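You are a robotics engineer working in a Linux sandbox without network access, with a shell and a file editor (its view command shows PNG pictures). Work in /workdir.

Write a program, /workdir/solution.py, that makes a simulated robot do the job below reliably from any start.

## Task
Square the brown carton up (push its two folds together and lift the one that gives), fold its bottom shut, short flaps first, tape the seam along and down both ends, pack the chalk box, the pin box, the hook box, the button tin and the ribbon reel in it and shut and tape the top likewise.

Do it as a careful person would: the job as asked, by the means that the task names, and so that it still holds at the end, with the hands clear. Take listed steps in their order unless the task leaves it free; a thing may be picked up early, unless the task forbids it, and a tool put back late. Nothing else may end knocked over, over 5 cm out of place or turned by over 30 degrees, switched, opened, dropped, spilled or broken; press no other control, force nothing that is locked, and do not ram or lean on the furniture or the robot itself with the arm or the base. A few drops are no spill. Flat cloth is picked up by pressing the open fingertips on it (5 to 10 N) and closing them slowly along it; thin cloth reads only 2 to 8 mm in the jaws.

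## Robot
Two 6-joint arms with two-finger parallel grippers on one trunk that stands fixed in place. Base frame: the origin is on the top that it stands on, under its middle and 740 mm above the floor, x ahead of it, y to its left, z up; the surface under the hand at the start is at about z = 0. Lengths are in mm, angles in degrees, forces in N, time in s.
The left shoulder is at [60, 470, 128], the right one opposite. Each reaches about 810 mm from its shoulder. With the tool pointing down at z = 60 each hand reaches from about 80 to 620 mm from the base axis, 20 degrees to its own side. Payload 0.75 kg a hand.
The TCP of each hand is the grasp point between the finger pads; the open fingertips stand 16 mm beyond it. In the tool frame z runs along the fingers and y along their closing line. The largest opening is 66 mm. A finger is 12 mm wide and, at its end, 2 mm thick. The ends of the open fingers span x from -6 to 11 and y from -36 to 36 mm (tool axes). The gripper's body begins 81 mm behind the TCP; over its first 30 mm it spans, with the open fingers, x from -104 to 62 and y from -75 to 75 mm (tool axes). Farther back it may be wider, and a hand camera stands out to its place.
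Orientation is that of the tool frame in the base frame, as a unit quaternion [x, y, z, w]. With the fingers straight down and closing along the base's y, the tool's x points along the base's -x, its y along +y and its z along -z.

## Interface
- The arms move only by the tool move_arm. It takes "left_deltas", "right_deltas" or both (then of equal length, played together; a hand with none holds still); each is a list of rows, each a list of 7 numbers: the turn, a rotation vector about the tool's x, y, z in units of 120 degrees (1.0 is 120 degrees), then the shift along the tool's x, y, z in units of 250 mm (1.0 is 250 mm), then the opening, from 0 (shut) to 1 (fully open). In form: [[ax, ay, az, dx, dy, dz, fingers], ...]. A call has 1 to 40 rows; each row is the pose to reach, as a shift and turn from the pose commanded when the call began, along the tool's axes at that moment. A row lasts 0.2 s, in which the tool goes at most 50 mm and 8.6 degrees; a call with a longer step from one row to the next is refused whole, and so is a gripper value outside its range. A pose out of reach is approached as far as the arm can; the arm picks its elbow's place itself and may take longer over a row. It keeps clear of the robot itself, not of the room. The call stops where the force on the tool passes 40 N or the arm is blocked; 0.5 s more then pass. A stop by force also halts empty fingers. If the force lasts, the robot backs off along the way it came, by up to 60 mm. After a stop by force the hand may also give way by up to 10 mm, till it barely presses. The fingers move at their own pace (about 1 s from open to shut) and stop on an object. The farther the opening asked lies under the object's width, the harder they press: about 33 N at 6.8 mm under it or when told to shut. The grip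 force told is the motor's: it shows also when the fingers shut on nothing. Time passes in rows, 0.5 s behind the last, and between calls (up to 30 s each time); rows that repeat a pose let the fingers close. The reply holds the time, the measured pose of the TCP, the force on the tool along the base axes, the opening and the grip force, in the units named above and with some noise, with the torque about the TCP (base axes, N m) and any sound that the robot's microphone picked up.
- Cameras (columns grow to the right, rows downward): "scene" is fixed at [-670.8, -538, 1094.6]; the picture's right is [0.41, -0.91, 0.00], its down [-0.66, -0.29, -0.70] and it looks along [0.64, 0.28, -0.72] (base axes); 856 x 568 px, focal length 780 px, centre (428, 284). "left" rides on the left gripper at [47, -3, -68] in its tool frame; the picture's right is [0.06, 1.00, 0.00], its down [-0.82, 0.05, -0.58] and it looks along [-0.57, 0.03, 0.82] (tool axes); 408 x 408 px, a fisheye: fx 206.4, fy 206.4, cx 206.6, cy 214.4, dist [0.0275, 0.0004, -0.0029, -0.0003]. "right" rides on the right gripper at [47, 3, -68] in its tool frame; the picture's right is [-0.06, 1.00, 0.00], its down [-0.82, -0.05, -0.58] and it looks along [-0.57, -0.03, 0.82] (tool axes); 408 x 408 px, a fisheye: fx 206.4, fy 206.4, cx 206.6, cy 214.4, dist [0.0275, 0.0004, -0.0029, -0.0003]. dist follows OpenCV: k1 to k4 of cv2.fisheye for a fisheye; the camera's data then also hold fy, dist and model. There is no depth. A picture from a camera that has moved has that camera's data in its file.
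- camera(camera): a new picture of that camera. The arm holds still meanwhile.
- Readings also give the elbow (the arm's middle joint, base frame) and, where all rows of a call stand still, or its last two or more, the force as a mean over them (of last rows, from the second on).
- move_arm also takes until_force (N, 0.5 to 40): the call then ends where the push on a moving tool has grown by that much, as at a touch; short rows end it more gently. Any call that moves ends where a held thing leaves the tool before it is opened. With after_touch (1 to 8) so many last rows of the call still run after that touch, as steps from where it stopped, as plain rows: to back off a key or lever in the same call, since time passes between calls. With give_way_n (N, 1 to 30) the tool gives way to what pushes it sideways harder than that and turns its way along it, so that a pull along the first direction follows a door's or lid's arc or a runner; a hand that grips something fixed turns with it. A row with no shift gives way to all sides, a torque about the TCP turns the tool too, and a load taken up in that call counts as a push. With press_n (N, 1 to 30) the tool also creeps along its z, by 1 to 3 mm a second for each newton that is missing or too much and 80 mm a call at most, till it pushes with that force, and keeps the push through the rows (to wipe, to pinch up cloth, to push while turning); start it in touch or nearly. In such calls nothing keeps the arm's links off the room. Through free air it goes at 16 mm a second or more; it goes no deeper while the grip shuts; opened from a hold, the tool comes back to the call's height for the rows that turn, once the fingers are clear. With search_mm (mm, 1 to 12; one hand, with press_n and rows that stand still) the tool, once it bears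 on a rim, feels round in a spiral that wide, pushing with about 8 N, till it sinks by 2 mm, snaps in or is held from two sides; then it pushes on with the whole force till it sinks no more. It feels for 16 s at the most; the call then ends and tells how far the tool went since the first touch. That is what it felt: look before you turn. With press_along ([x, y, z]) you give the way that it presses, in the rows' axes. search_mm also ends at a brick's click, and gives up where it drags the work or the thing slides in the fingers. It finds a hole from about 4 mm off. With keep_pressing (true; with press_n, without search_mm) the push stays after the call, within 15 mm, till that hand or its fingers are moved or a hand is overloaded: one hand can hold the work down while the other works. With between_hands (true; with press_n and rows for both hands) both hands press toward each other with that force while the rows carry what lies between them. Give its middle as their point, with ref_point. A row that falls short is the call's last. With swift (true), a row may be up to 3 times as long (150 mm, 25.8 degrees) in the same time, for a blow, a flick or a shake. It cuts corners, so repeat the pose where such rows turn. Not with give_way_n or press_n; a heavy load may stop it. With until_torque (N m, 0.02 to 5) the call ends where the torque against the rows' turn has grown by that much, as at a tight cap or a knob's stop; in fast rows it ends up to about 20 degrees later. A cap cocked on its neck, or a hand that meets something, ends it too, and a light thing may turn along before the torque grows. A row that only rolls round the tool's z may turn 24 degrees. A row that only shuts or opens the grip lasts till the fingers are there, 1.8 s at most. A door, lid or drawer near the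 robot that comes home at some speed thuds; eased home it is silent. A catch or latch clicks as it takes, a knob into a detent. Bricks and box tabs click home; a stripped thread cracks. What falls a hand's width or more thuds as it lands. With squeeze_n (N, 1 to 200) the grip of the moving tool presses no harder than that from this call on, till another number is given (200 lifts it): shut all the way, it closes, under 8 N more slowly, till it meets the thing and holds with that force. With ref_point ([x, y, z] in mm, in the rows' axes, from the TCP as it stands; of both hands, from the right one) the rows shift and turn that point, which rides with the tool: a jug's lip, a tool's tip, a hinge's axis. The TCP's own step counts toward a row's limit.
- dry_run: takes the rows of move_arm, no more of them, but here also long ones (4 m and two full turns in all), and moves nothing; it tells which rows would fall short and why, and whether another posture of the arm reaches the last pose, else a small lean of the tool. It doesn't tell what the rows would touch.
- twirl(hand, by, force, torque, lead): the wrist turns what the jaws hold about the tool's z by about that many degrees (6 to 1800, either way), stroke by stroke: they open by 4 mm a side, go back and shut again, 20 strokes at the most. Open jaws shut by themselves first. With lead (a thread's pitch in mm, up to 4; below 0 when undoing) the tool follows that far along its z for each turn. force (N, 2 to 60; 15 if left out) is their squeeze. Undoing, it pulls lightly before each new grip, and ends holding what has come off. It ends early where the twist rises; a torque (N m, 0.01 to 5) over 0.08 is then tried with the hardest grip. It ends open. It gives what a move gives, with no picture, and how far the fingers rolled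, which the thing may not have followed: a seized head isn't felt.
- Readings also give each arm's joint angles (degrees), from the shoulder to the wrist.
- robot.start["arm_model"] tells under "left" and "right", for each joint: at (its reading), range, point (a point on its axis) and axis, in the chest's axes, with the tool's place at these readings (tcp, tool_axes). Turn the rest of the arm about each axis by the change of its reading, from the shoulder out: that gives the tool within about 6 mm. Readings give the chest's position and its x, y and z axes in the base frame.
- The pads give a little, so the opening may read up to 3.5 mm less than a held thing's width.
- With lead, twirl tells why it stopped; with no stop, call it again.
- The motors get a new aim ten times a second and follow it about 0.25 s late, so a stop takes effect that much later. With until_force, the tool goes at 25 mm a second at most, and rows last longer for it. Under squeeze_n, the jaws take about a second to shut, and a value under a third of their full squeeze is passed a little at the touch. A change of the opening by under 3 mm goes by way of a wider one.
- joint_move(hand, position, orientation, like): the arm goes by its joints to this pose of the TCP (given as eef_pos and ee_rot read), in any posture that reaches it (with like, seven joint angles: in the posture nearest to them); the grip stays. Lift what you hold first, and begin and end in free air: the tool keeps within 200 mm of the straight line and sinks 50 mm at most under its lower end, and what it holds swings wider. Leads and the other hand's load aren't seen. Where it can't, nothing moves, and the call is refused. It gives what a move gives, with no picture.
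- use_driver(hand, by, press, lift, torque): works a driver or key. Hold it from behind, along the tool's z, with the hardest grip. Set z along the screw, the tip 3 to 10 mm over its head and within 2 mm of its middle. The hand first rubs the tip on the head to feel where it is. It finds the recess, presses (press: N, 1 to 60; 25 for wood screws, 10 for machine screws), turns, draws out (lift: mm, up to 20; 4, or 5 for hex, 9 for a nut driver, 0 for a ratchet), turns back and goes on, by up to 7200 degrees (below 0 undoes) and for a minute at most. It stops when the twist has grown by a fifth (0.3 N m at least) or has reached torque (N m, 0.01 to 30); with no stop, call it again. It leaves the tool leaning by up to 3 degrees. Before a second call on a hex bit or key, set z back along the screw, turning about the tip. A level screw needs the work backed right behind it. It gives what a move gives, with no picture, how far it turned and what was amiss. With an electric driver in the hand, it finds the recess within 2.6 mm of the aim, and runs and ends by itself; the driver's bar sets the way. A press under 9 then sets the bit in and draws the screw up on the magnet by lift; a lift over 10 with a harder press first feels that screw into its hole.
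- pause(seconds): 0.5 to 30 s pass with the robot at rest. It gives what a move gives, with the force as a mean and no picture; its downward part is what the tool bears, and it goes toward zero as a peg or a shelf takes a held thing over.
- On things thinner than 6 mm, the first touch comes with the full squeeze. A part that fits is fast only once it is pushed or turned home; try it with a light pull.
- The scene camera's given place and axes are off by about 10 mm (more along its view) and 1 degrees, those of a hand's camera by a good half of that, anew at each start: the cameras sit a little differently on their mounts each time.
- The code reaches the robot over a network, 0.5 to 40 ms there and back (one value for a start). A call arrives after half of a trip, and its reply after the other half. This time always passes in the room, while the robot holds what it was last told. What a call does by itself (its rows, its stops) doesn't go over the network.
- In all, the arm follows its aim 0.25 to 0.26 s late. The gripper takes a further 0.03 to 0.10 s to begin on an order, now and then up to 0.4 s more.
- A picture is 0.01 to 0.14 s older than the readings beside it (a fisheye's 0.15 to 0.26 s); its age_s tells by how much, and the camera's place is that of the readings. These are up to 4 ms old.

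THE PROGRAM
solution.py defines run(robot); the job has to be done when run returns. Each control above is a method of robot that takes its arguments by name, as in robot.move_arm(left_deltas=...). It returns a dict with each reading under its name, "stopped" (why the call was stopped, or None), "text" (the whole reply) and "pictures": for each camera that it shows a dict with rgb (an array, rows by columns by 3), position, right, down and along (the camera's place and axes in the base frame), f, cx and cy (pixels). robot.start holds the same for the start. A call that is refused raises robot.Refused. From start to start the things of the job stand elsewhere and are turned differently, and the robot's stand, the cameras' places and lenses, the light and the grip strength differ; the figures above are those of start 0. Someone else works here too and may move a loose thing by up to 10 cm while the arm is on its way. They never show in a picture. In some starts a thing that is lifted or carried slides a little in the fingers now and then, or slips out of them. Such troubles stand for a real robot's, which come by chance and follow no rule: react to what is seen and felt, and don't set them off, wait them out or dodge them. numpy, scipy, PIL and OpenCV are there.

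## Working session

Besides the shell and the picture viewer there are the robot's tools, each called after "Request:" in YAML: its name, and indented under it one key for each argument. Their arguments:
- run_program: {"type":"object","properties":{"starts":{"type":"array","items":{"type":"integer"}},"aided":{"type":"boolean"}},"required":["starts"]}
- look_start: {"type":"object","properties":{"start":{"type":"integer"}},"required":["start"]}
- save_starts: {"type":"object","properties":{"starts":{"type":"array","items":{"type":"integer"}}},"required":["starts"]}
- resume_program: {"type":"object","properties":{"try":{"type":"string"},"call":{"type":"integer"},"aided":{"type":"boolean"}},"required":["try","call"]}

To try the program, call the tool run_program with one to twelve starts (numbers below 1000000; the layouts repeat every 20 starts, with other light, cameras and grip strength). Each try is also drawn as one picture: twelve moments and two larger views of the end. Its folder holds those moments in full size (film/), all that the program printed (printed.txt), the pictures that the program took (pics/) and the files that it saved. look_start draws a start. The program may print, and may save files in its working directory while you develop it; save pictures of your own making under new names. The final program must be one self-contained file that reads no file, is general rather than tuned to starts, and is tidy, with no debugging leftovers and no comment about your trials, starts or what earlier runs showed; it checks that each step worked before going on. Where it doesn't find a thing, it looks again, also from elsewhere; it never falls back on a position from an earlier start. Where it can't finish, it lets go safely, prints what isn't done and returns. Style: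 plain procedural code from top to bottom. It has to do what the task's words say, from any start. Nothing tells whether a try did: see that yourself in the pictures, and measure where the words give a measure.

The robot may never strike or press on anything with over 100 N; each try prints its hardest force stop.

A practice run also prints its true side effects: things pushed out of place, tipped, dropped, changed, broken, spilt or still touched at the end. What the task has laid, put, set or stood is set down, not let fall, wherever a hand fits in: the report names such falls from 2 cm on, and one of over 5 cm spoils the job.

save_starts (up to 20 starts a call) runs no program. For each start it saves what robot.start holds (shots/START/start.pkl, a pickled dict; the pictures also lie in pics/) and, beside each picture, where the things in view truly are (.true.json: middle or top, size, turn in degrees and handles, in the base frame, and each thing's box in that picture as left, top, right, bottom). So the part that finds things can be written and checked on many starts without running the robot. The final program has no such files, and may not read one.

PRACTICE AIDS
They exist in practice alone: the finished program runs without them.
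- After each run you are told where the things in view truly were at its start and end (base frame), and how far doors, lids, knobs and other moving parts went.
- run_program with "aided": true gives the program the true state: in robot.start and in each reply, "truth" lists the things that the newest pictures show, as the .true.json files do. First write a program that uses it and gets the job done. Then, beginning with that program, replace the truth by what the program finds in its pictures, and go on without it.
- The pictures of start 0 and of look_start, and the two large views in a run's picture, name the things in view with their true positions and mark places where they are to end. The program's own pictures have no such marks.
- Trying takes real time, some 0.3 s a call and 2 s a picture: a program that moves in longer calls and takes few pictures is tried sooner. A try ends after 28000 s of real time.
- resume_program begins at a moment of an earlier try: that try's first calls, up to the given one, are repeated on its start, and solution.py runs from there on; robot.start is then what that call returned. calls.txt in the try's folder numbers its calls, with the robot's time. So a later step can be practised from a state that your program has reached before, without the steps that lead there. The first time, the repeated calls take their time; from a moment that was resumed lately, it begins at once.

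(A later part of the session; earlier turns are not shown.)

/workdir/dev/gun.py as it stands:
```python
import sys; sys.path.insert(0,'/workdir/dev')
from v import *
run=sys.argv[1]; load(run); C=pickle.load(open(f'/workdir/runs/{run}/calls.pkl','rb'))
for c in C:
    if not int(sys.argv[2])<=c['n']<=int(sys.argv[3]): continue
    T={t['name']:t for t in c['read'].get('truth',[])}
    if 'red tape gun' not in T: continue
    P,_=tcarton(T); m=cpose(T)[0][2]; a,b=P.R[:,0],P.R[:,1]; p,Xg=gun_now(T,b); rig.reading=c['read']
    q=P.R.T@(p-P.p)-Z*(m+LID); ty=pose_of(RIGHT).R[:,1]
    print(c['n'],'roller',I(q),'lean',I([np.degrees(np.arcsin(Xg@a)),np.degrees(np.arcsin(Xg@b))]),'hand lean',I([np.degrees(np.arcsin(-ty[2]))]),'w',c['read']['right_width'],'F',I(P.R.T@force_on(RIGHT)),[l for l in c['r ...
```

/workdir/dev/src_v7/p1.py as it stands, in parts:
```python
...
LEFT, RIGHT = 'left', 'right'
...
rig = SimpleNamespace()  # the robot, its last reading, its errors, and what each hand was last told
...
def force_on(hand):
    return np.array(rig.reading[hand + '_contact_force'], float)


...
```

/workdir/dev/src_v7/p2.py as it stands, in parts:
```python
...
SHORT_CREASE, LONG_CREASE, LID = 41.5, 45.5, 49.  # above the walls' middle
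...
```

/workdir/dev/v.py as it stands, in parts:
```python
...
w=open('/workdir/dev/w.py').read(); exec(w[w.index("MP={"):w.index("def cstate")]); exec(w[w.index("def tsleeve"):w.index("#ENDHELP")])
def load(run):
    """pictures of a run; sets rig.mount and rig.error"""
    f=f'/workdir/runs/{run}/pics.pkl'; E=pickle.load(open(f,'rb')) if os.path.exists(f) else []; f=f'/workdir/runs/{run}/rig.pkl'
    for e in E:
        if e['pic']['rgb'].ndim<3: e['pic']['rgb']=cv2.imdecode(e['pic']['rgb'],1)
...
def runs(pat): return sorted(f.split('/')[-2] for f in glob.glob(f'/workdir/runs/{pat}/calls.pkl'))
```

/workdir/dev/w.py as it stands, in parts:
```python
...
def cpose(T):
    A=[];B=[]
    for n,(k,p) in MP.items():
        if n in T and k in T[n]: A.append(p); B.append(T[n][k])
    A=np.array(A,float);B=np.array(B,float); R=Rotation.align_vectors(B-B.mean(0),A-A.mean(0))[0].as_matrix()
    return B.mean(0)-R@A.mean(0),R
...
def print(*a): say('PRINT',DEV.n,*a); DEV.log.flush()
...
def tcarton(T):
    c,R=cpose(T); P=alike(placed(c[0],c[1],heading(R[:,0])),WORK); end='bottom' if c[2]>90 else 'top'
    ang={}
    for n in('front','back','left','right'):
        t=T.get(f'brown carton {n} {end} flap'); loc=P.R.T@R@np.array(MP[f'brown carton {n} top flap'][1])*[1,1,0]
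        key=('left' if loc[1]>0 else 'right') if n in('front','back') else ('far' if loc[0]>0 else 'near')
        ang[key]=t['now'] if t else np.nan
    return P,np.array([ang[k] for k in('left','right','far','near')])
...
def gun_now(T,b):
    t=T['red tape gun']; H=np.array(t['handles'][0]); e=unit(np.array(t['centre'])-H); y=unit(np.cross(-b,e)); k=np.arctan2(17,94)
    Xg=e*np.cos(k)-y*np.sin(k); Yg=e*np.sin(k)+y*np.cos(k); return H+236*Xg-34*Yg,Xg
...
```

```bash
cd /workdir && export OMP_NUM_THREADS=1; python3 dev/gun.py 069_start120 272 356 | cut -c1-130 | sed 's/  */ /g; s/\.[0-9]//g'; grep 'grip m' runs/069_start120/log.txt | head -8
```

```text
272 roller -55 -607 -216 lean 78 -4 hand lean -0 w 49 F 0 8 16 []
273 roller -55 -607 -216 lean 78 -4 hand lean -0 w 49 F 0 7 15 []
274 roller -55 -607 -216 lean 78 -4 hand lean -0 w 50 F -0 0 -1 []
275 roller -55 -607 -216 lean 78 -4 hand lean 0 w 65 F -0 -0 -0 []
277 roller -55 -607 -216 lean 78 -4 hand lean 0 w 65 F -1 -2 -0 []
279 roller -55 -607 -216 lean 78 -4 hand lean -0 w 58 F -0 0 0 []
280 roller -55 -607 -216 lean 78 -4 hand lean -0 w 58 F -1 0 0 []
281 roller -55 -607 -216 lean 78 -4 hand lean 0 w 58 F -0 -0 1 []
282 roller -55 -607 -216 lean 78 -4 hand lean -0 w 58 F -1 -0 -0 []
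283 roller -55 -606 -216 lean 78 -4 hand lean -0 w 21 F -2 -1 1 []
284 roller -57 -603 -78 lean 78 -4 hand lean 1 w 21 F -0 -0 -6 []
286 roller -60 -605 41 lean 78 -4 hand lean 0 w 21 F 0 1 -5 []
287 roller -30 -332 97 lean 5 -15 hand lean 11 w 21 F 1 -0 -1 []
288 roller 4 -231 134 lean 28 -0 hand lean 28 w 21 F 1 0 -0 []
290 roller 1 -231 134 lean 28 0 hand lean 28 w 21 F 1 0 -2 []
291 roller 1 -231 134 lean 28 0 hand lean 28 w 21 F 0 -0 -2 []
292 roller 3 -229 133 lean 28 0 hand lean 28 w 21 F 1 0 -2 []
293 roller 3 -229 133 lean 28 0 hand lean 28 w 21 F 0 0 -2 []
294 roller 2 -230 133 lean 28 0 hand lean 28 w 21 F 0 0 -2 []
295 roller 145 -2 -52 lean 14 -1 hand lean 15 w 21 F -3 -2 -6 []
297 roller 128 -1 -52 lean 10 -1 hand lean 11 w 21 F -3 -3 -6 []
298 roller 127 -8 -51 lean 9 -1 hand lean 8 w 21 F 0 -1 -7 []
299 roller 126 -4 -50 lean 9 -1 hand lean 7 w 21 F -0 -3 -6 []
300 roller 126 1 -53 lean 10 -1 hand lean 7 w 21 F 9 3 -1 []
301 roller 126 0 -48 lean 12 -2 hand lean 8 w 21 F 7 1 -5 ['heard: rip']
302 roller 126 5 -31 lean 15 -1 hand lean 12 w 21 F 10 3 -1 ['heard: rip']
303 roller 124 4 -16 lean 23 -2 hand lean 20 w 21 F 8 3 -1 ['heard: rip']
304 roller 120 11 2 lean 31 -1 hand lean 28 w 21 F 4 3 -0 []
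305 roller 118 7 2 lean 31 -0 hand lean 28 w 21 F 5 3 -0 []
306 roller 117 2 6 lean 31 -1 hand lean 28 w 21 F 3 1 -5 ['heard: rip']
307 roller 95 4 11 lean 24 -0 hand lean 22 w 21 F -1 -2 -3 []
308 roller 95 4 8 lean 20 0 hand lean 18 w 21 F -1 -2 4 []
309 roller 93 7 8 lean 17 2 hand lean 15 w 21 F 0 -0 13 []
310 roller 94 5 8 lean 17 2 hand lean 15 w 21 F 3 2 15 []
311 roller 92 3 8 lean 17 2 hand lean 15 w 21 F 2 3 14 []
312 roller 81 -4 8 lean 21 1 hand lean 16 w 22 F 4 3 19 ['heard: rip']
313 roller 66 -4 8 lean 25 1 hand lean 17 w 23 F 3 0 18 ['heard: rip']
314 roller 65 -3 8 lean 25 1 hand lean 17 w 23 F 3 2 17 []
315 roller 65 -5 8 lean 25 0 hand lean 17 w 23 F 3 0 17 []
316 roller 65 -5 8 lean 25 0 hand lean 17 w 23 F 2 1 17 []
317 roller 65 -5 8 lean 25 0 hand lean 17 w 23 F 2 0 17 []
318 roller 65 -5 8 lean 25 0 hand lean 17 w 23 F 3 0 16 []
319 roller 65 -5 8 lean 25 0 hand lean 17 w 23 F 2 1 17 []
320 roller 65 -5 8 lean 25 0 hand lean 17 w 23 F 3 0 18 []
321 roller 65 -5 8 lean 25 0 hand lean 17 w 23 F 4 1 18 []
322 roller 41 -2 8 lean 24 1 hand lean 16 w 23 F 4 1 19 ['heard: rip']
323 roller 11 -1 8 lean 24 1 hand lean 15 w 23 F 4 0 18 ['heard: rip']
324 roller -17 -1 8 lean 25 0 hand lean 15 w 24 F 3 1 18 ['heard: rip']
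326 roller -68 -0 8 lean 12 1 hand lean 3 w 24 F 3 1 20 ['heard: rip']
327 roller -127 -20 -10 lean -4 -3 hand lean -2 w 22 F 0 -0 4 ['heard: rip, snap']
328 roller -127 -20 -10 lean -4 -4 hand lean -2 w 22 F -1 -4 4 []
329 roller -127 -20 -10 lean -4 -5 hand lean -3 w 22 F -0 -4 3 []
330 roller -146 -20 1 lean 6 -7 hand lean 7 w 22 F 1 3 -1 []
332 roller -128 -2 12 lean 57 -0 hand lean 57 w 22 F 0 1 -2 []
333 roller -138 -0 -8 lean 57 -0 hand lean 57 w 22 F 0 0 -2 []
334 roller -138 -2 -23 lean 57 0 hand lean 57 w 22 F 0 -0 -3 []
336 roller -124 -8 -26 lean 57 -0 hand lean 57 w 22 F -1 3 -3 []
337 roller -124 -8 -26 lean 57 -0 hand lean 57 w 22 F -0 -0 -4 []
338 roller -125 -4 -30 lean 56 -0 hand lean 57 w 22 F 0 -3 -4 []
339 roller -124 6 -30 lean 55 1 hand lean 55 w 22 F -4 -1 -6 ['heard: rip']
340 roller -124 3 -34 lean 50 0 hand lean 54 w 22 F -5 1 -5 []
341 roller -124 2 -34 lean 47 1 hand lean 53 w 23 F -7 2 -3 []
342 roller -125 -2 -44 lean 46 0 hand lean 53 w 23 F -7 3 -2 ['heard: rip']
343 roller -124 -2 -49 lean 46 1 hand lean 53 w 23 F -7 2 -2 []
344 roller -125 -3 -53 lean 46 1 hand lean 53 w 23 F -7 0 -1 []
345 roller -124 -4 -60 lean 46 1 hand lean 53 w 23 F -6 -0 -1 []
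346 roller -124 -4 -69 lean 46 1 hand lean 53 w 23 F -6 -0 -1 []
347 roller -125 -5 -72 lean 42 0 hand lean 49 w 23 F -5 0 -6 []
348 roller -128 -2 -67 lean 37 0 hand lean 44 w 23 F -6 0 -2 []
349 roller -132 0 -65 lean 33 0 hand lean 40 w 23 F -7 -0 -1 []
350 roller -137 -1 -62 lean 28 0 hand lean 35 w 23 F -8 0 -0 []
351 roller -139 -4 -59 lean 23 -0 hand lean 31 w 23 F -8 0 0 []
352 roller -139 -4 -52 lean 20 0 hand lean 27 w 23 F -7 -0 -1 []
353 roller -139 -3 -49 lean 16 0 hand lean 23 w 23 F -7 -1 0 []
354 roller -142 -2 -46 lean 12 0 hand lean 19 w 23 F -8 -2 1 []
355 roller -145 -2 -42 lean 7 0 hand lean 15 w 23 F -8 -2 3 []
356 roller -143 -3 -42 lean 7 0 hand lean 15 w 23 F -7 -0 2 []
>>   285 grip m0.80 val 1,2 roller 140,34,115 err -6,0,2 roller err -8,-3,3
>>   289 grip m0.76 val 1,0 roller 139,35,116 err -1,0,2 roller err -1,-3,3
>>   296 grip m0.76 val 1,1 roller 138,35,116 err 3,-2,3 roller err 4,-4,4
>>   325 grip m0.57 val -2,-3 roller 145,3,115 err 3,4,2 roller err 4,2,2
>>   331 grip m0.85 val -7,-2 roller 148,36,94 err 3,2,2 roller err 3,1,3
>>   335 grip m0.22 val -1,-4 roller 144,49,118 err 6,11,-10 roller err -6,19,-16
>>   414 grip m0.78 val 3,3 roller 138,32,119 err -6,1,2 roller err -7,-1,2
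>>   418 grip m0.75 val 7,3 roller 127,33,130 err -2,0,2 roller err -2,-1,3
```

```bash
cd /workdir && export OMP_NUM_THREADS=1; cat > dev/gun4.py <<'E'
"""per taping, compact: a,z,b lean/handlean Fz sounds, for true roller in a range.  args: pattern amin amax [first n tapings]"""
import sys,re; sys.path.insert(0,'/workdir/dev')
from v import *
lo,hi=float(sys.argv[2]),float(sys.argv[3])
for run in runs(sys.argv[1]):
    load(run); C=pickle.load(open(f'/workdir/runs/{run}/calls.pkl','rb')); out=[]; last=0; prev=None; seen=set()
    for c in C:
        T={t['name']:t for t in c['read'].get('truth',[])}
        if 'tape_seam' not in c['label'] or 'red tape gun' not in T or 'take_gun' in c['label']: continue
        try: P,_=tcarton(T); m=cpose(T)[0][2]
        except Exception: continue
        a,b=P.R[:,0],P.R[:,1]; p,Xg=gun_now(T,b); rig.reading=c['read']; q=P.R.T@(p-P.p)-Z*(m+LID); F=P.R.T@force_on(RIGHT)
        if c['n']>last+20: skip=(m>90) in seen and len(sys.argv)<5; seen.add(m>90); out.append('' if skip else f"\n{run[9:]}{'B' if m>90 else 'T'}@{c['n']}:")
        last=c['n']; snd=''.join(w[0].upper() for w in re.findall(r'rip|snap',' '.join(l for l in c['read']['text'].split('\n') if 'heard' in l)))
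        if skip or not(lo<q[0]<hi and abs(q[1])<40) or (prev is not None and np.linalg.norm(q-prev)<3 and not snd): continue
        prev=q; wall=q[2]<0
        out.append(f"{q[0]:.0f}{'' if 7<q[2]<11 else ',%.0f'%q[2]} b{q[1]:.0f} L{np.degrees(np.arcsin(Xg@a)):.0f} F{abs(F[0]) if wall else F[2]:.0f}{snd}|")
    print(''.join(out),end='')
print()
E
python3 dev/gun4.py '069_*' -122 100 | cut -c1-420
```

```text
120B@290:95,12 b4 L24 F-3|94 b7 L18 F14|93 b3 L18 F15|82 b-4 L21 F19R|66 b-4 L26 F18R|42 b-2 L25 F19R|11 b-1 L25 F19R|-18 b-1 L25 F18R|-69 b-0 L13 F21R|
121B@324:87,13 b4 L22 F-6|88 b6 L18 F2R|70 b3 L16 F18R|44 b-0 L19 F17R|23 b-0 L19 F19R|-6 b-1 L20 F20R|-37 b0 L19 F20R|-70 b1 L12 F21R|-82 b-3 L11 F20R|-91 b-3 L11 F22|-101 b-7 L11 F22R|
122B@284:92 b20 L22 F-3|91 b17 L22 F20|67 b20 L24 F20|62 b21 L24 F20|40 b20 L23 F18|14 b23 L24 F20S|-14 b24 L25 F17|-97,6 b-7 L3 F17|
123B@263:90 b2 L22 F-6|91 b6 L18 F4R|90 b-0 L16 F15|76 b-7 L18 F20|63 b-6 L24 F16R|61 b-3 L24 F15|44 b-4 L25 F17R|11 b-4 L24 F17R|-19 b-6 L24 F17R|-25 b-3 L25 F17|-36 b-5 L24 F17|-45 b-2 L24 F17R|-53 b-3 L25 F16|-62 b-2 L25 F17R|-105 b-10 L19 F-3R|
123T@747:88 b1 L22 F-6|89 b5 L18 F4R|87 b-0 L15 F14|76 b-9 L18 F19|64 b-8 L24 F18R|39 b-6 L23 F18R|9 b-5 L23 F17R|-20 b-5 L23 F17R|-28 b-5 L23 F18|-39 b-6 L23 F18R|-48 b-6 L23 F17|-60 b-5 L22 F18R|-68 b-6 L22 F18|-102 b-16 L20 F-3R|
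126B@315:91,13 b5 L23 F-4|90 b4 L18 F3R|89 b2 L16 F14R|80 b-5 L19 F20|65 b-6 L25 F17R|67 b-3 L26 F15|44 b-0 L25 F17R|13 b1 L24 F16R|-15 b2 L25 F17R|-26 b2 L24 F18R|-31 b0 L25 F17|-42 b-1 L25 F19R|-53 b-0 L24 F18|-59 b-1 L25 F18R|-91 b-7 L23 F-2R|
126T@976:86,11 b8 L22 F-6|87 b9 L18 F3R|85 b3 L15 F13|77 b-4 L18 F18R|67 b-4 L24 F16|38 b-2 L23 F16R|12 b0 L24 F16R|-18 b-1 L24 F16R|-63 b1 L13 F18R|-111 b-11 L1 F10R|
127B@244:97 b4 L23 F-4|94 b3 L18 F6R|84 b-8 L20 F19R|69 b-7 L25 F19R|67 b-4 L26 F16|50 b-2 L26 F18R|22 b-1 L26 F18R|-8 b1 L27 F19R|-60 b4 L14 F22R|-66 b1 L13 F23|
129B@281:93,13 b7 L23 F-4|93 b10 L19 F4R|82 b6 L21 F18R|64 b0 L25 F18R|39 b-2 L24 F17R|7 b-0 L23 F18R|-22 b-1 L23 F19R|-67 b-4 L14 F17R|
129T@782:99 b2 L29 F-5|86,12 b-2 L22 F-6|85 b4 L18 F4R|71 b-8 L16 F18R|52 b-8 L21 F16R|26 b-8 L20 F17R|-1 b-7 L20 F17R|-28 b-6 L21 F16R|-70 b-6 L11 F19R|
132B@256:89,12 b5 L22 F-5|88 b3 L17 F4R|91 b1 L15 F14R|91 b2 L16 F18R|84 b-3 L20 F22|58 b-4 L21 F21R|33 b-3 L20 F25R|3 b0 L20 F24R|-27 b1 L20 F25R|-60 b-1 L13 F24R|-98 b-7 L2 F22R|
132T@634:99 b17 L28 F0|97 b5 L28 F-4|81 b6 L21 F-6|81 b9 L17 F3R|81 b3 L14 F14|70 b-5 L17 F18R|59 b-7 L22 F17|31 b-3 L21 F19R|-0 b-3 L20 F17R|-30 b-3 L20 F18R|-106 b-10 L1 F16R|
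133B@275:85,12 b10 L22 F-4|84 b9 L18 F1R|82 b6 L15 F13|67 b-5 L16 F17R|52 b-5 L22 F17R|31 b-3 L22 F16R|1 b-3 L22 F18R|-27 b-3 L23 F17R|
133T@917:87,11 b4 L22 F-5|84 b4 L17 F3R|87 b6 L15 F12|86 b2 L15 F12|69 b-9 L15 F18R|53 b-8 L20 F16R|33 b-7 L21 F15R|6 b-6 L22 F16R|-26 b-7 L22 F16R|-106 b-10 L0 F13R|
135B@260:97 b2 L27 F-5|85 b-1 L21 F-8|87 b1 L17 F3R|79 b-4 L21 F19|56 b-6 L22 F20R|31 b-5 L21 F20R|1 b0 L21 F22R|-29 b-3 L21 F21R|-65 b0 L13 F23R|-76 b-4 L13 F24R|-85 b-5 L13 F24|-96 b-6 L13 F23|
135T@651:96 b4 L28 F-5|83,14 b3 L22 F-8|80 b4 L17 F1R|74 b-5 L17 F17R|55 b-4 L22 F17R|30 b-3 L20 F19R|-2 b0 L20 F19R|-32 b2 L20 F20R|-63 b0 L13 F20R|-76 b-2 L12 F21R|-82 b-4 L13 F22|-91 b-6 L13 F22R|
139B@259:90 b-0 L22 F-7|90 b4 L17 F3R|75 b-5 L17 F20|61 b-6 L23 F16R|62 b-3 L24 F17|40 b-5 L23 F18R|13 b-4 L24 F17R|-17 b-4 L24 F17R|
139T@630:87 b-1 L22 F-6|89 b4 L18 F5R|87 b-0 L15 F14|76 b-9 L17 F18|65 b-9 L24 F16R|39 b-7 L22 F17R|10 b-7 L22 F18R|-21 b-3 L22 F17R|-104 b-7 L0 F16R|
```

```bash
cd /workdir && wc -l src/*.py && ls runs | tail -20
```

```text
  398 src/p1.py
  512 src/p2.py
  824 src/p3.py
 1734 total
067_start107
067_start108
067_start110
067_start112
067_start115
067_start117
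067_start119
068_start110
069_start120
069_start121
069_start122
069_start123
069_start125
069_start126
069_start127
069_start129
069_start132
069_start133
069_start135
069_start139
```

```bash
cd /workdir && cat src/p1.py
```

```text
"""Squares the brown carton up, tapes its bottom, packs the five trimmings and tapes its top.

Lengths are in mm, angles in degrees, forces in N. A Pose is a point and a rotation matrix in the base frame.
For the carton, a runs along the seam (away from the robot) and b across it (to the left).
"""
import re
from collections import namedtuple
from itertools import combinations
from types import SimpleNamespace

import cv2
import numpy as np
from scipy.spatial.transform import Rotation

X, Y, Z = np.eye(3)
LEFT, RIGHT = 'left', 'right'
Pose = namedtuple('Pose', 'p R')
rig = SimpleNamespace()  # the robot, its last reading, its errors, and what each hand was last told


class Trouble(Exception):
    """A step did not work."""


# ---------------------------------------------------------------- geometry

def sin(angle):
    return np.sin(np.radians(angle))


def cos(angle):
    return np.cos(np.radians(angle))


def tan(angle):
    return np.tan(np.radians(angle))


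def unit(vector):
    return np.asarray(vector, float) / np.linalg.norm(vector)


def level(vector):
    return np.array([vector[0], vector[1], 0.])


def heading(vector):
    return np.degrees(np.arctan2(vector[1], vector[0]))


def wrapped(angle, period=360):
    return (angle + period / 2) % period - period / 2


def turn_by(vector):
    return cv2.Rodrigues(np.radians(vector))[0]


def turn(axis, angle):
    return turn_by(unit(axis) * angle)


def turn_vector(R):
    return np.degrees(Rotation.from_matrix(R).as_rotvec())


def placed(x, y, yaw):
    return Pose(np.array([x, y, 0.]), turn(Z, yaw))


def yaw_of(pose):
    return heading(pose.R[:, 0])


def alike(pose, other):
    """A pose turned by half turns so that it lies as the other does."""
    return placed(*pose.p[:2], yaw_of(other) + wrapped(yaw_of(pose) - yaw_of(other), 180))


def local(pose, x=0., y=0., z=0.):
    return pose.p + pose.R @ [x, y, z]


def shifted(pose, shift):
    return Pose(pose.p + shift, pose.R)


def chained(first, *others):
    """Each pose taken in the frame of the one before."""
    for pose in others:
        first = Pose(local(first, *pose.p), first.R @ pose.R)
    return first


def inverse(pose):
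    return Pose(-pose.R.T @ pose.p, pose.R.T)


def between(start, end, share):
    return Pose(start.p + (end.p - start.p) * share, start.R @ turn_by(turn_vector(start.R.T @ end.R) * share))


def apart(one, other):
    """Distance and angle between two poses."""
    return np.linalg.norm(one.p - other.p), np.linalg.norm(turn_vector(one.R.T @ other.R))


def pointing(fingers, camera_side):
    """Tool orientation with the fingers along one direction and the camera towards another."""
    z = unit(fingers)
    x = unit(camera_side - z * (camera_side @ z))
    return np.column_stack([x, np.cross(z, x), z])


def slanted(toward, angle, camera_side):
    """Fingers down, but slanted by an angle towards a level direction."""
    return pointing(unit(toward) * sin(angle) - Z * cos(angle), camera_side)


def tips_at(point, R):
    return Pose(point - R[:, 2] * 16, R)


DOWN = pointing(-Z, -X)

# ---------------------------------------------------------------- the arms

SHOULDER = {LEFT: np.array([60., 470., 128.]), RIGHT: np.array([60., -470., 128.])}
MIRROR = {LEFT: -1, RIGHT: 1}
UPPER_ARM, FOREARM, HAND_LENGTH = np.array([60., 0., 300.]), 300., 199.7
JOINT_MIN = np.array([-175., -104., 2., -175., -105., -175.])
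JOINT_MAX = np.array([175., 70., 178., 175., 126., 175.])
HAND_CORNERS = np.array([(-104, y, -81) for y in (-21, 21)] + [(62, y, -53) for y in (-15, 15)]
                        + [(x, y, z) for x in (-18, 18) for y in (-75, 75) for z in (-81, -111)], float)
FULL_OPENING = 66.
PARKED = Pose(np.array([260., 220., 300.]), DOWN)  # for the left hand
PAST_SHOULDER = Pose(np.array([335., -470., 390.]), slanted(X, 12, -X))  # clear of the leaflet, and the held gun of the arm


def joints_for(hand, pose):
    """The six joint angles for a tool pose; those of a stretched arm if it is too far."""
    wrist = pose.p - pose.R[:, 2] * HAND_LENGTH - SHOULDER[hand]
    upper = np.linalg.norm(UPPER_ARM)
    span = min(np.linalg.norm(wrist), upper + FOREARM - 0.01)
    azimuth, polar = heading(wrist), np.degrees(np.arccos(unit(wrist)[2]))
    at_shoulder = np.degrees(np.arccos((upper ** 2 + span ** 2 - FOREARM ** 2) / (2 * upper * span)))
    at_wrist = np.degrees(np.arccos((FOREARM ** 2 + span ** 2 - upper ** 2) / (2 * FOREARM * span)))
    lift = polar - at_shoulder - np.degrees(np.arctan2(UPPER_ARM[0], UPPER_ARM[2]))
    M = (turn(Z, azimuth) @ turn(Y, polar + at_wrist)).T @ pose.R
    side = MIRROR[hand]
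    return np.array([side * azimuth, lift, polar + at_wrist - lift, side * heading(M[:, 2]),
                     np.degrees(np.arccos(np.clip(M[2, 2], -1, 1))), side * heading([-M[2, 0], M[2, 1]])])


def pose_for(hand, q):
    side = MIRROR[hand]
    upper = turn(Z, side * q[0]) @ turn(Y, q[1])
    fore = upper @ turn(Y, q[2])
    R = fore @ turn(Z, side * q[3]) @ turn(Y, q[4]) @ turn(Z, side * q[5])
    return Pose(SHOULDER[hand] + upper @ UPPER_ARM + fore[:, 2] * FOREARM + R[:, 2] * HAND_LENGTH, R)


def joint_room(hand, pose):
    """Degrees left to the nearest joint limit, to a stretched arm, or till the left upper arm leans back to the wall."""
    q = joints_for(hand, pose)
    return min((q - JOINT_MIN).min(), (JOINT_MAX - q).min(), q[2] - 25, q[1] + 18 if hand == LEFT else np.inf)


def base_room(hand, pose):
    """How much nearer to the arm's own base the hand may come."""
    return np.linalg.norm((pose.p + HAND_CORNERS @ pose.R.T - SHOULDER[hand])[:, :2], axis=1).min() - 112


def softness(hand, point):
    """Millimetres that the arm gives upwards for each newton."""
    return np.clip((np.linalg.norm(level(point - SHOULDER[hand])) - 90) / 330, 0.2, 1.2)


def bent(hand, pose, offsets):
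    """Where the tool gets to from a pose if the joints turn on by these angles."""
    q = joints_for(hand, pose)
    old, new = pose_for(hand, q), pose_for(hand, q + offsets)
    return Pose(pose.p + new.p - old.p, new.R)


def pose_of(hand):
    """Where the tool truly is: its reading, corrected for the joints' errors."""
    read = Pose(np.array(rig.reading[hand + '_eef_pos'], float), Rotation.from_quat(rig.reading[hand + '_ee_rot']).as_matrix())
    return bent(hand, read, rig.error[hand][:6])


def tips_of(hand):
    return local(pose_of(hand), z=16)


def force_on(hand):
    return np.array(rig.reading[hand + '_contact_force'], float)


def width_of(hand):
    return rig.reading[hand + '_width']


def camera_pose(shot):
    axes = np.column_stack([shot['right'], shot['down'], shot['along']])
    return Pose(np.array(shot['position'], float), Rotation.from_matrix(axes).as_matrix())


def connect(robot):
    rig.robot, rig.reading = robot, robot.start
    rig.error = {hand: np.zeros(12) for hand in SHOULDER}  # of the six joints, then of the camera's turn and place
    rig.aim = {hand: pose_of(hand) for hand in SHOULDER}
    rig.opening = {hand: FULL_OPENING for hand in SHOULDER}
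    rig.mount, rig.heard = {}, []
    rig.taken = {}  # for a hand that carries something, the pose in which it took it
    rig.gun_home = None  # that pose for the tape gun when it was first taken
    for hand, tool in rig.aim.items():
        camera = camera_pose(robot.start['pictures'][hand])
        rig.mount[hand] = Pose(tool.R.T @ (camera.p - tool.p), tool.R.T @ camera.R)


def rows_for(hand, path):
    (p0, R0), *told = [bent(hand, pose, -rig.error[hand][:6]) for pose in [rig.aim[hand]] + path]
    opening = min(1., rig.opening[hand] / FULL_OPENING)
    return [[*map(float, turn_vector(R0.T @ R) / 120), *map(float, R0.T @ (p - p0) / 250), float(opening)] for p, R in told]


def play(paths, hold=0, may_stop=False, **options):
    """Sends one pose a row to each hand. Tells whether it ran to its end; an unforeseen stop is Trouble.

    After a stop both arms aim at where they stand. A row that is just out of reach ends a call, and the next one goes on."""
    count = max(len(path) for path in paths.values()) + hold
    paths = {hand: (path + path[-1:] * count)[:count] for hand, path in paths.items()}
    while all(paths.values()):
        lead_in = in_steps({hand: [rig.aim[hand], path[0]] for hand, path in paths.items()}, 45, 8)
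        paths = {hand: lead_in[hand] + path[1:] for hand, path in paths.items()}
        rig.reading = rig.robot.move_arm(**{hand + '_deltas': rows_for(hand, path[:40]) for hand, path in paths.items()}, **options)
        stopped, text = rig.reading['stopped'], rig.reading['text']
        rig.heard += re.findall(r'\w+', ' '.join(re.findall(r'^heard(.*)', text, re.MULTILINE)))
        short = re.search(r'(\w+) hand out of reach.*?row (\d+).*?short by ([\d.]+)', text)
        played = int(short[2]) if short else 40
        for hand, path in paths.items():
            rig.aim[hand], paths[hand] = path[:played][-1], path[played:]
        if stopped:
            rig.aim = {hand: pose_of(hand) for hand in SHOULDER}
        elif short:
            hand, gap = short[1], float(short[3])
            rig.aim[hand] = between(rig.aim[hand], pose_of(hand), gap / max(gap, apart(rig.aim[hand], pose_of(hand))[0], 1))
            stopped = 'a place is out of reach' if gap > 6 else None
        if stopped and (may_stop or 'until_force' in options):
            return False
        if stopped:
            raise Trouble(stopped)
    return True


def in_steps(ways, mm, deg):
    """Divides the hands' ways, each a list of poses, into common steps of at most mm and deg."""
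    paths = {hand: [] for hand in ways}
    for leg in range(min(len(way) for way in ways.values()) - 1):
        lengths = np.array([apart(way[leg], way[leg + 1]) for way in ways.values()])
        count = max(1, int(np.ceil((lengths / [mm, deg]).max())))
        for hand, way in ways.items():
            paths[hand] += [between(way[leg], way[leg + 1], (row + 1) / count) for row in range(count)]
    return paths


def move(left=None, right=None, mm=30., deg=7., **options):
    """Straight lines through a pose or a list of poses for each hand."""
    ways = {hand: [rig.aim[hand]] + (goal if isinstance(goal, list) else [goal])
            for hand, goal in ((LEFT, left), (RIGHT, right)) if goal is not None}
    return play(in_steps(ways, mm, deg), **options)


def joint_path(hand, start, goal):
    first, last = joints_for(hand, start), joints_for(hand, goal)
    if last[2] < 13:
        raise Trouble('a place is out of reach')
    fine = [start] + [pose_for(hand, q) for q in np.linspace(first, last, 21)[1:]]
    count = int(np.ceil(20 * (np.array([apart(*pair) for pair in zip(fine, fine[1:])]) / [40, 7.5]).max())) + 1
    return [pose_for(hand, q) for q in np.linspace(first, last, count + 1)[1:]]


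def swing(left=None, right=None, **options):
    """Goes by the joints, so that the wrist never meets its limit. The right hand passes its shoulder high up."""
    paths = {}
    if left is not None:
        paths[LEFT] = joint_path(LEFT, rig.aim[LEFT], left)
    if right is not None:
        stops = [rig.aim[RIGHT], right]
        if (stops[0].p[1] - PAST_SHOULDER.p[1]) * (right.p[1] - PAST_SHOULDER.p[1]) < -2500:
            stops.insert(1, PAST_SHOULDER)
        paths[RIGHT] = [pose for leg in zip(stops, stops[1:]) for pose in joint_path(RIGHT, *leg)]
    return play(paths, **options)


def nudge(hand, shift, **options):
    return move(**{hand: shifted(rig.aim[hand], shift)}, **options)


def settle(*hands):
    """Takes up what the soft joints lag behind their aim."""
    goals = {hand: rig.aim[hand] for hand in hands}
    rig.aim.update({hand: pose_of(hand) for hand in hands})
    move(**goals, hold=1)


def follow(left=None, right=None, mm=12., deg=7., most=22.):
    """Like move, but step by step, aiming beyond each pose by as much as a load holds the soft arm back."""
    ways = {hand: [rig.aim[hand]] + way for hand, way in ((LEFT, left), (RIGHT, right)) if way}
    lead = {hand: np.zeros(3) for hand in ways}
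    for poses in zip(*in_steps(ways, mm, deg).values()):
        move(**{hand: shifted(pose, lead[hand]) for hand, pose in zip(ways, poses)}, mm=10)
        for hand, pose in zip(ways, poses):
            lead[hand] += 0.6 * (pose.p - pose_of(hand).p)
            lead[hand] *= most / max(most, np.linalg.norm(lead[hand]))


def touch(hand, direction, distance):
    """Feels along a direction; tells whether it met something."""
    goal = shifted(rig.aim[hand], unit(direction) * distance)
    met = not move(**{hand: goal}, mm=min(5, 5 * softness(hand, goal.p)), until_force=4)
    rig.aim[hand] = Pose(rig.aim[hand].p, goal.R)
    return met


def press_down(hand, force):
    """Lowers a hand that is at most a little above something till it bears on it, without shoving it aside."""
    start = tips_of(hand)
    for _ in range(9):
        missing, drift = force - force_on(hand)[2], level(tips_of(hand) - start)
        if missing < 1 and np.linalg.norm(drift) < 2.5:
            return
        nudge(hand, -drift - Z * np.clip(missing * 0.6, 3, 7) * (missing > 0), mm=7)


def set_jaws(hand, opening, **options):
    rig.opening[hand] = opening
    play({hand: [rig.aim[hand]]}, hold=5, **options)


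def wait(seconds):
    rig.reading = rig.robot.pause(seconds=seconds)


def take_hold(hand, name, width, force):
    """Shuts the jaws on a thing that is to be carried."""
    set_jaws(hand, 0, squeeze_n=force)
    if not -6 < width_of(hand) - width < 8:
        raise Trouble(f'the hand has not got the {name}')
    rig.taken[hand] = Pose(pose_of(hand).p, rig.aim[hand].R)


def put_back(hand):
    grasp = rig.taken[hand]
    swing(**{hand: shifted(grasp, Z * 190)})
    move(**{hand: shifted(grasp, Z * 70)}, hold=1)
    settle(hand)
    move(**{hand: grasp}, mm=8, hold=1, may_stop=True)
    settle(hand)
    set_jaws(hand, min(FULL_OPENING, width_of(hand) + 32))
    del rig.taken[hand]
    nudge(hand, Z * 120)


def withdraw(hands=(LEFT, RIGHT)):
    """Frees the hands and lifts them, away from the camera pole. What they carry goes back where it lay."""
    rig.taken = {hand: grasp for hand, grasp in rig.taken.items() if width_of(hand) > 12}
    for hand in hands:
        rig.aim[hand] = pose_of(hand)
        if hand not in rig.taken:
            rig.opening[hand] = min(FULL_OPENING, width_of(hand) + 14)
    play({hand: [rig.aim[hand]] for hand in hands}, hold=3, may_stop=True)
    for hand in hands:
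        nudge(hand, Z * np.clip(250 - rig.aim[hand].p[2], 110 if hand in rig.taken else 20, 200), mm=20, may_stop=True)
        if hand == LEFT:
            swing(left=PARKED, may_stop=True)
        else:
            nudge(RIGHT, -Y * np.clip(200 + rig.aim[RIGHT].p[1], 0, 100), mm=20, may_stop=True)
        if hand in rig.taken:
            put_back(hand)


def tried(step, *arguments, hands=(LEFT, RIGHT)):
    """Returns a step's result, or else True. After Trouble it withdraws the hands and returns None."""
    try:
        return step(*arguments) or True
    except Trouble as trouble:
        print(f'Setback: {trouble}.')
        withdraw(hands)
        return None


def retried(step, *arguments, hands=(LEFT, RIGHT)):
    """Gives a step that begins with a look three tries."""
    return tried(step, *arguments, hands=hands) or tried(step, *arguments, hands=hands) or step(*arguments)
```

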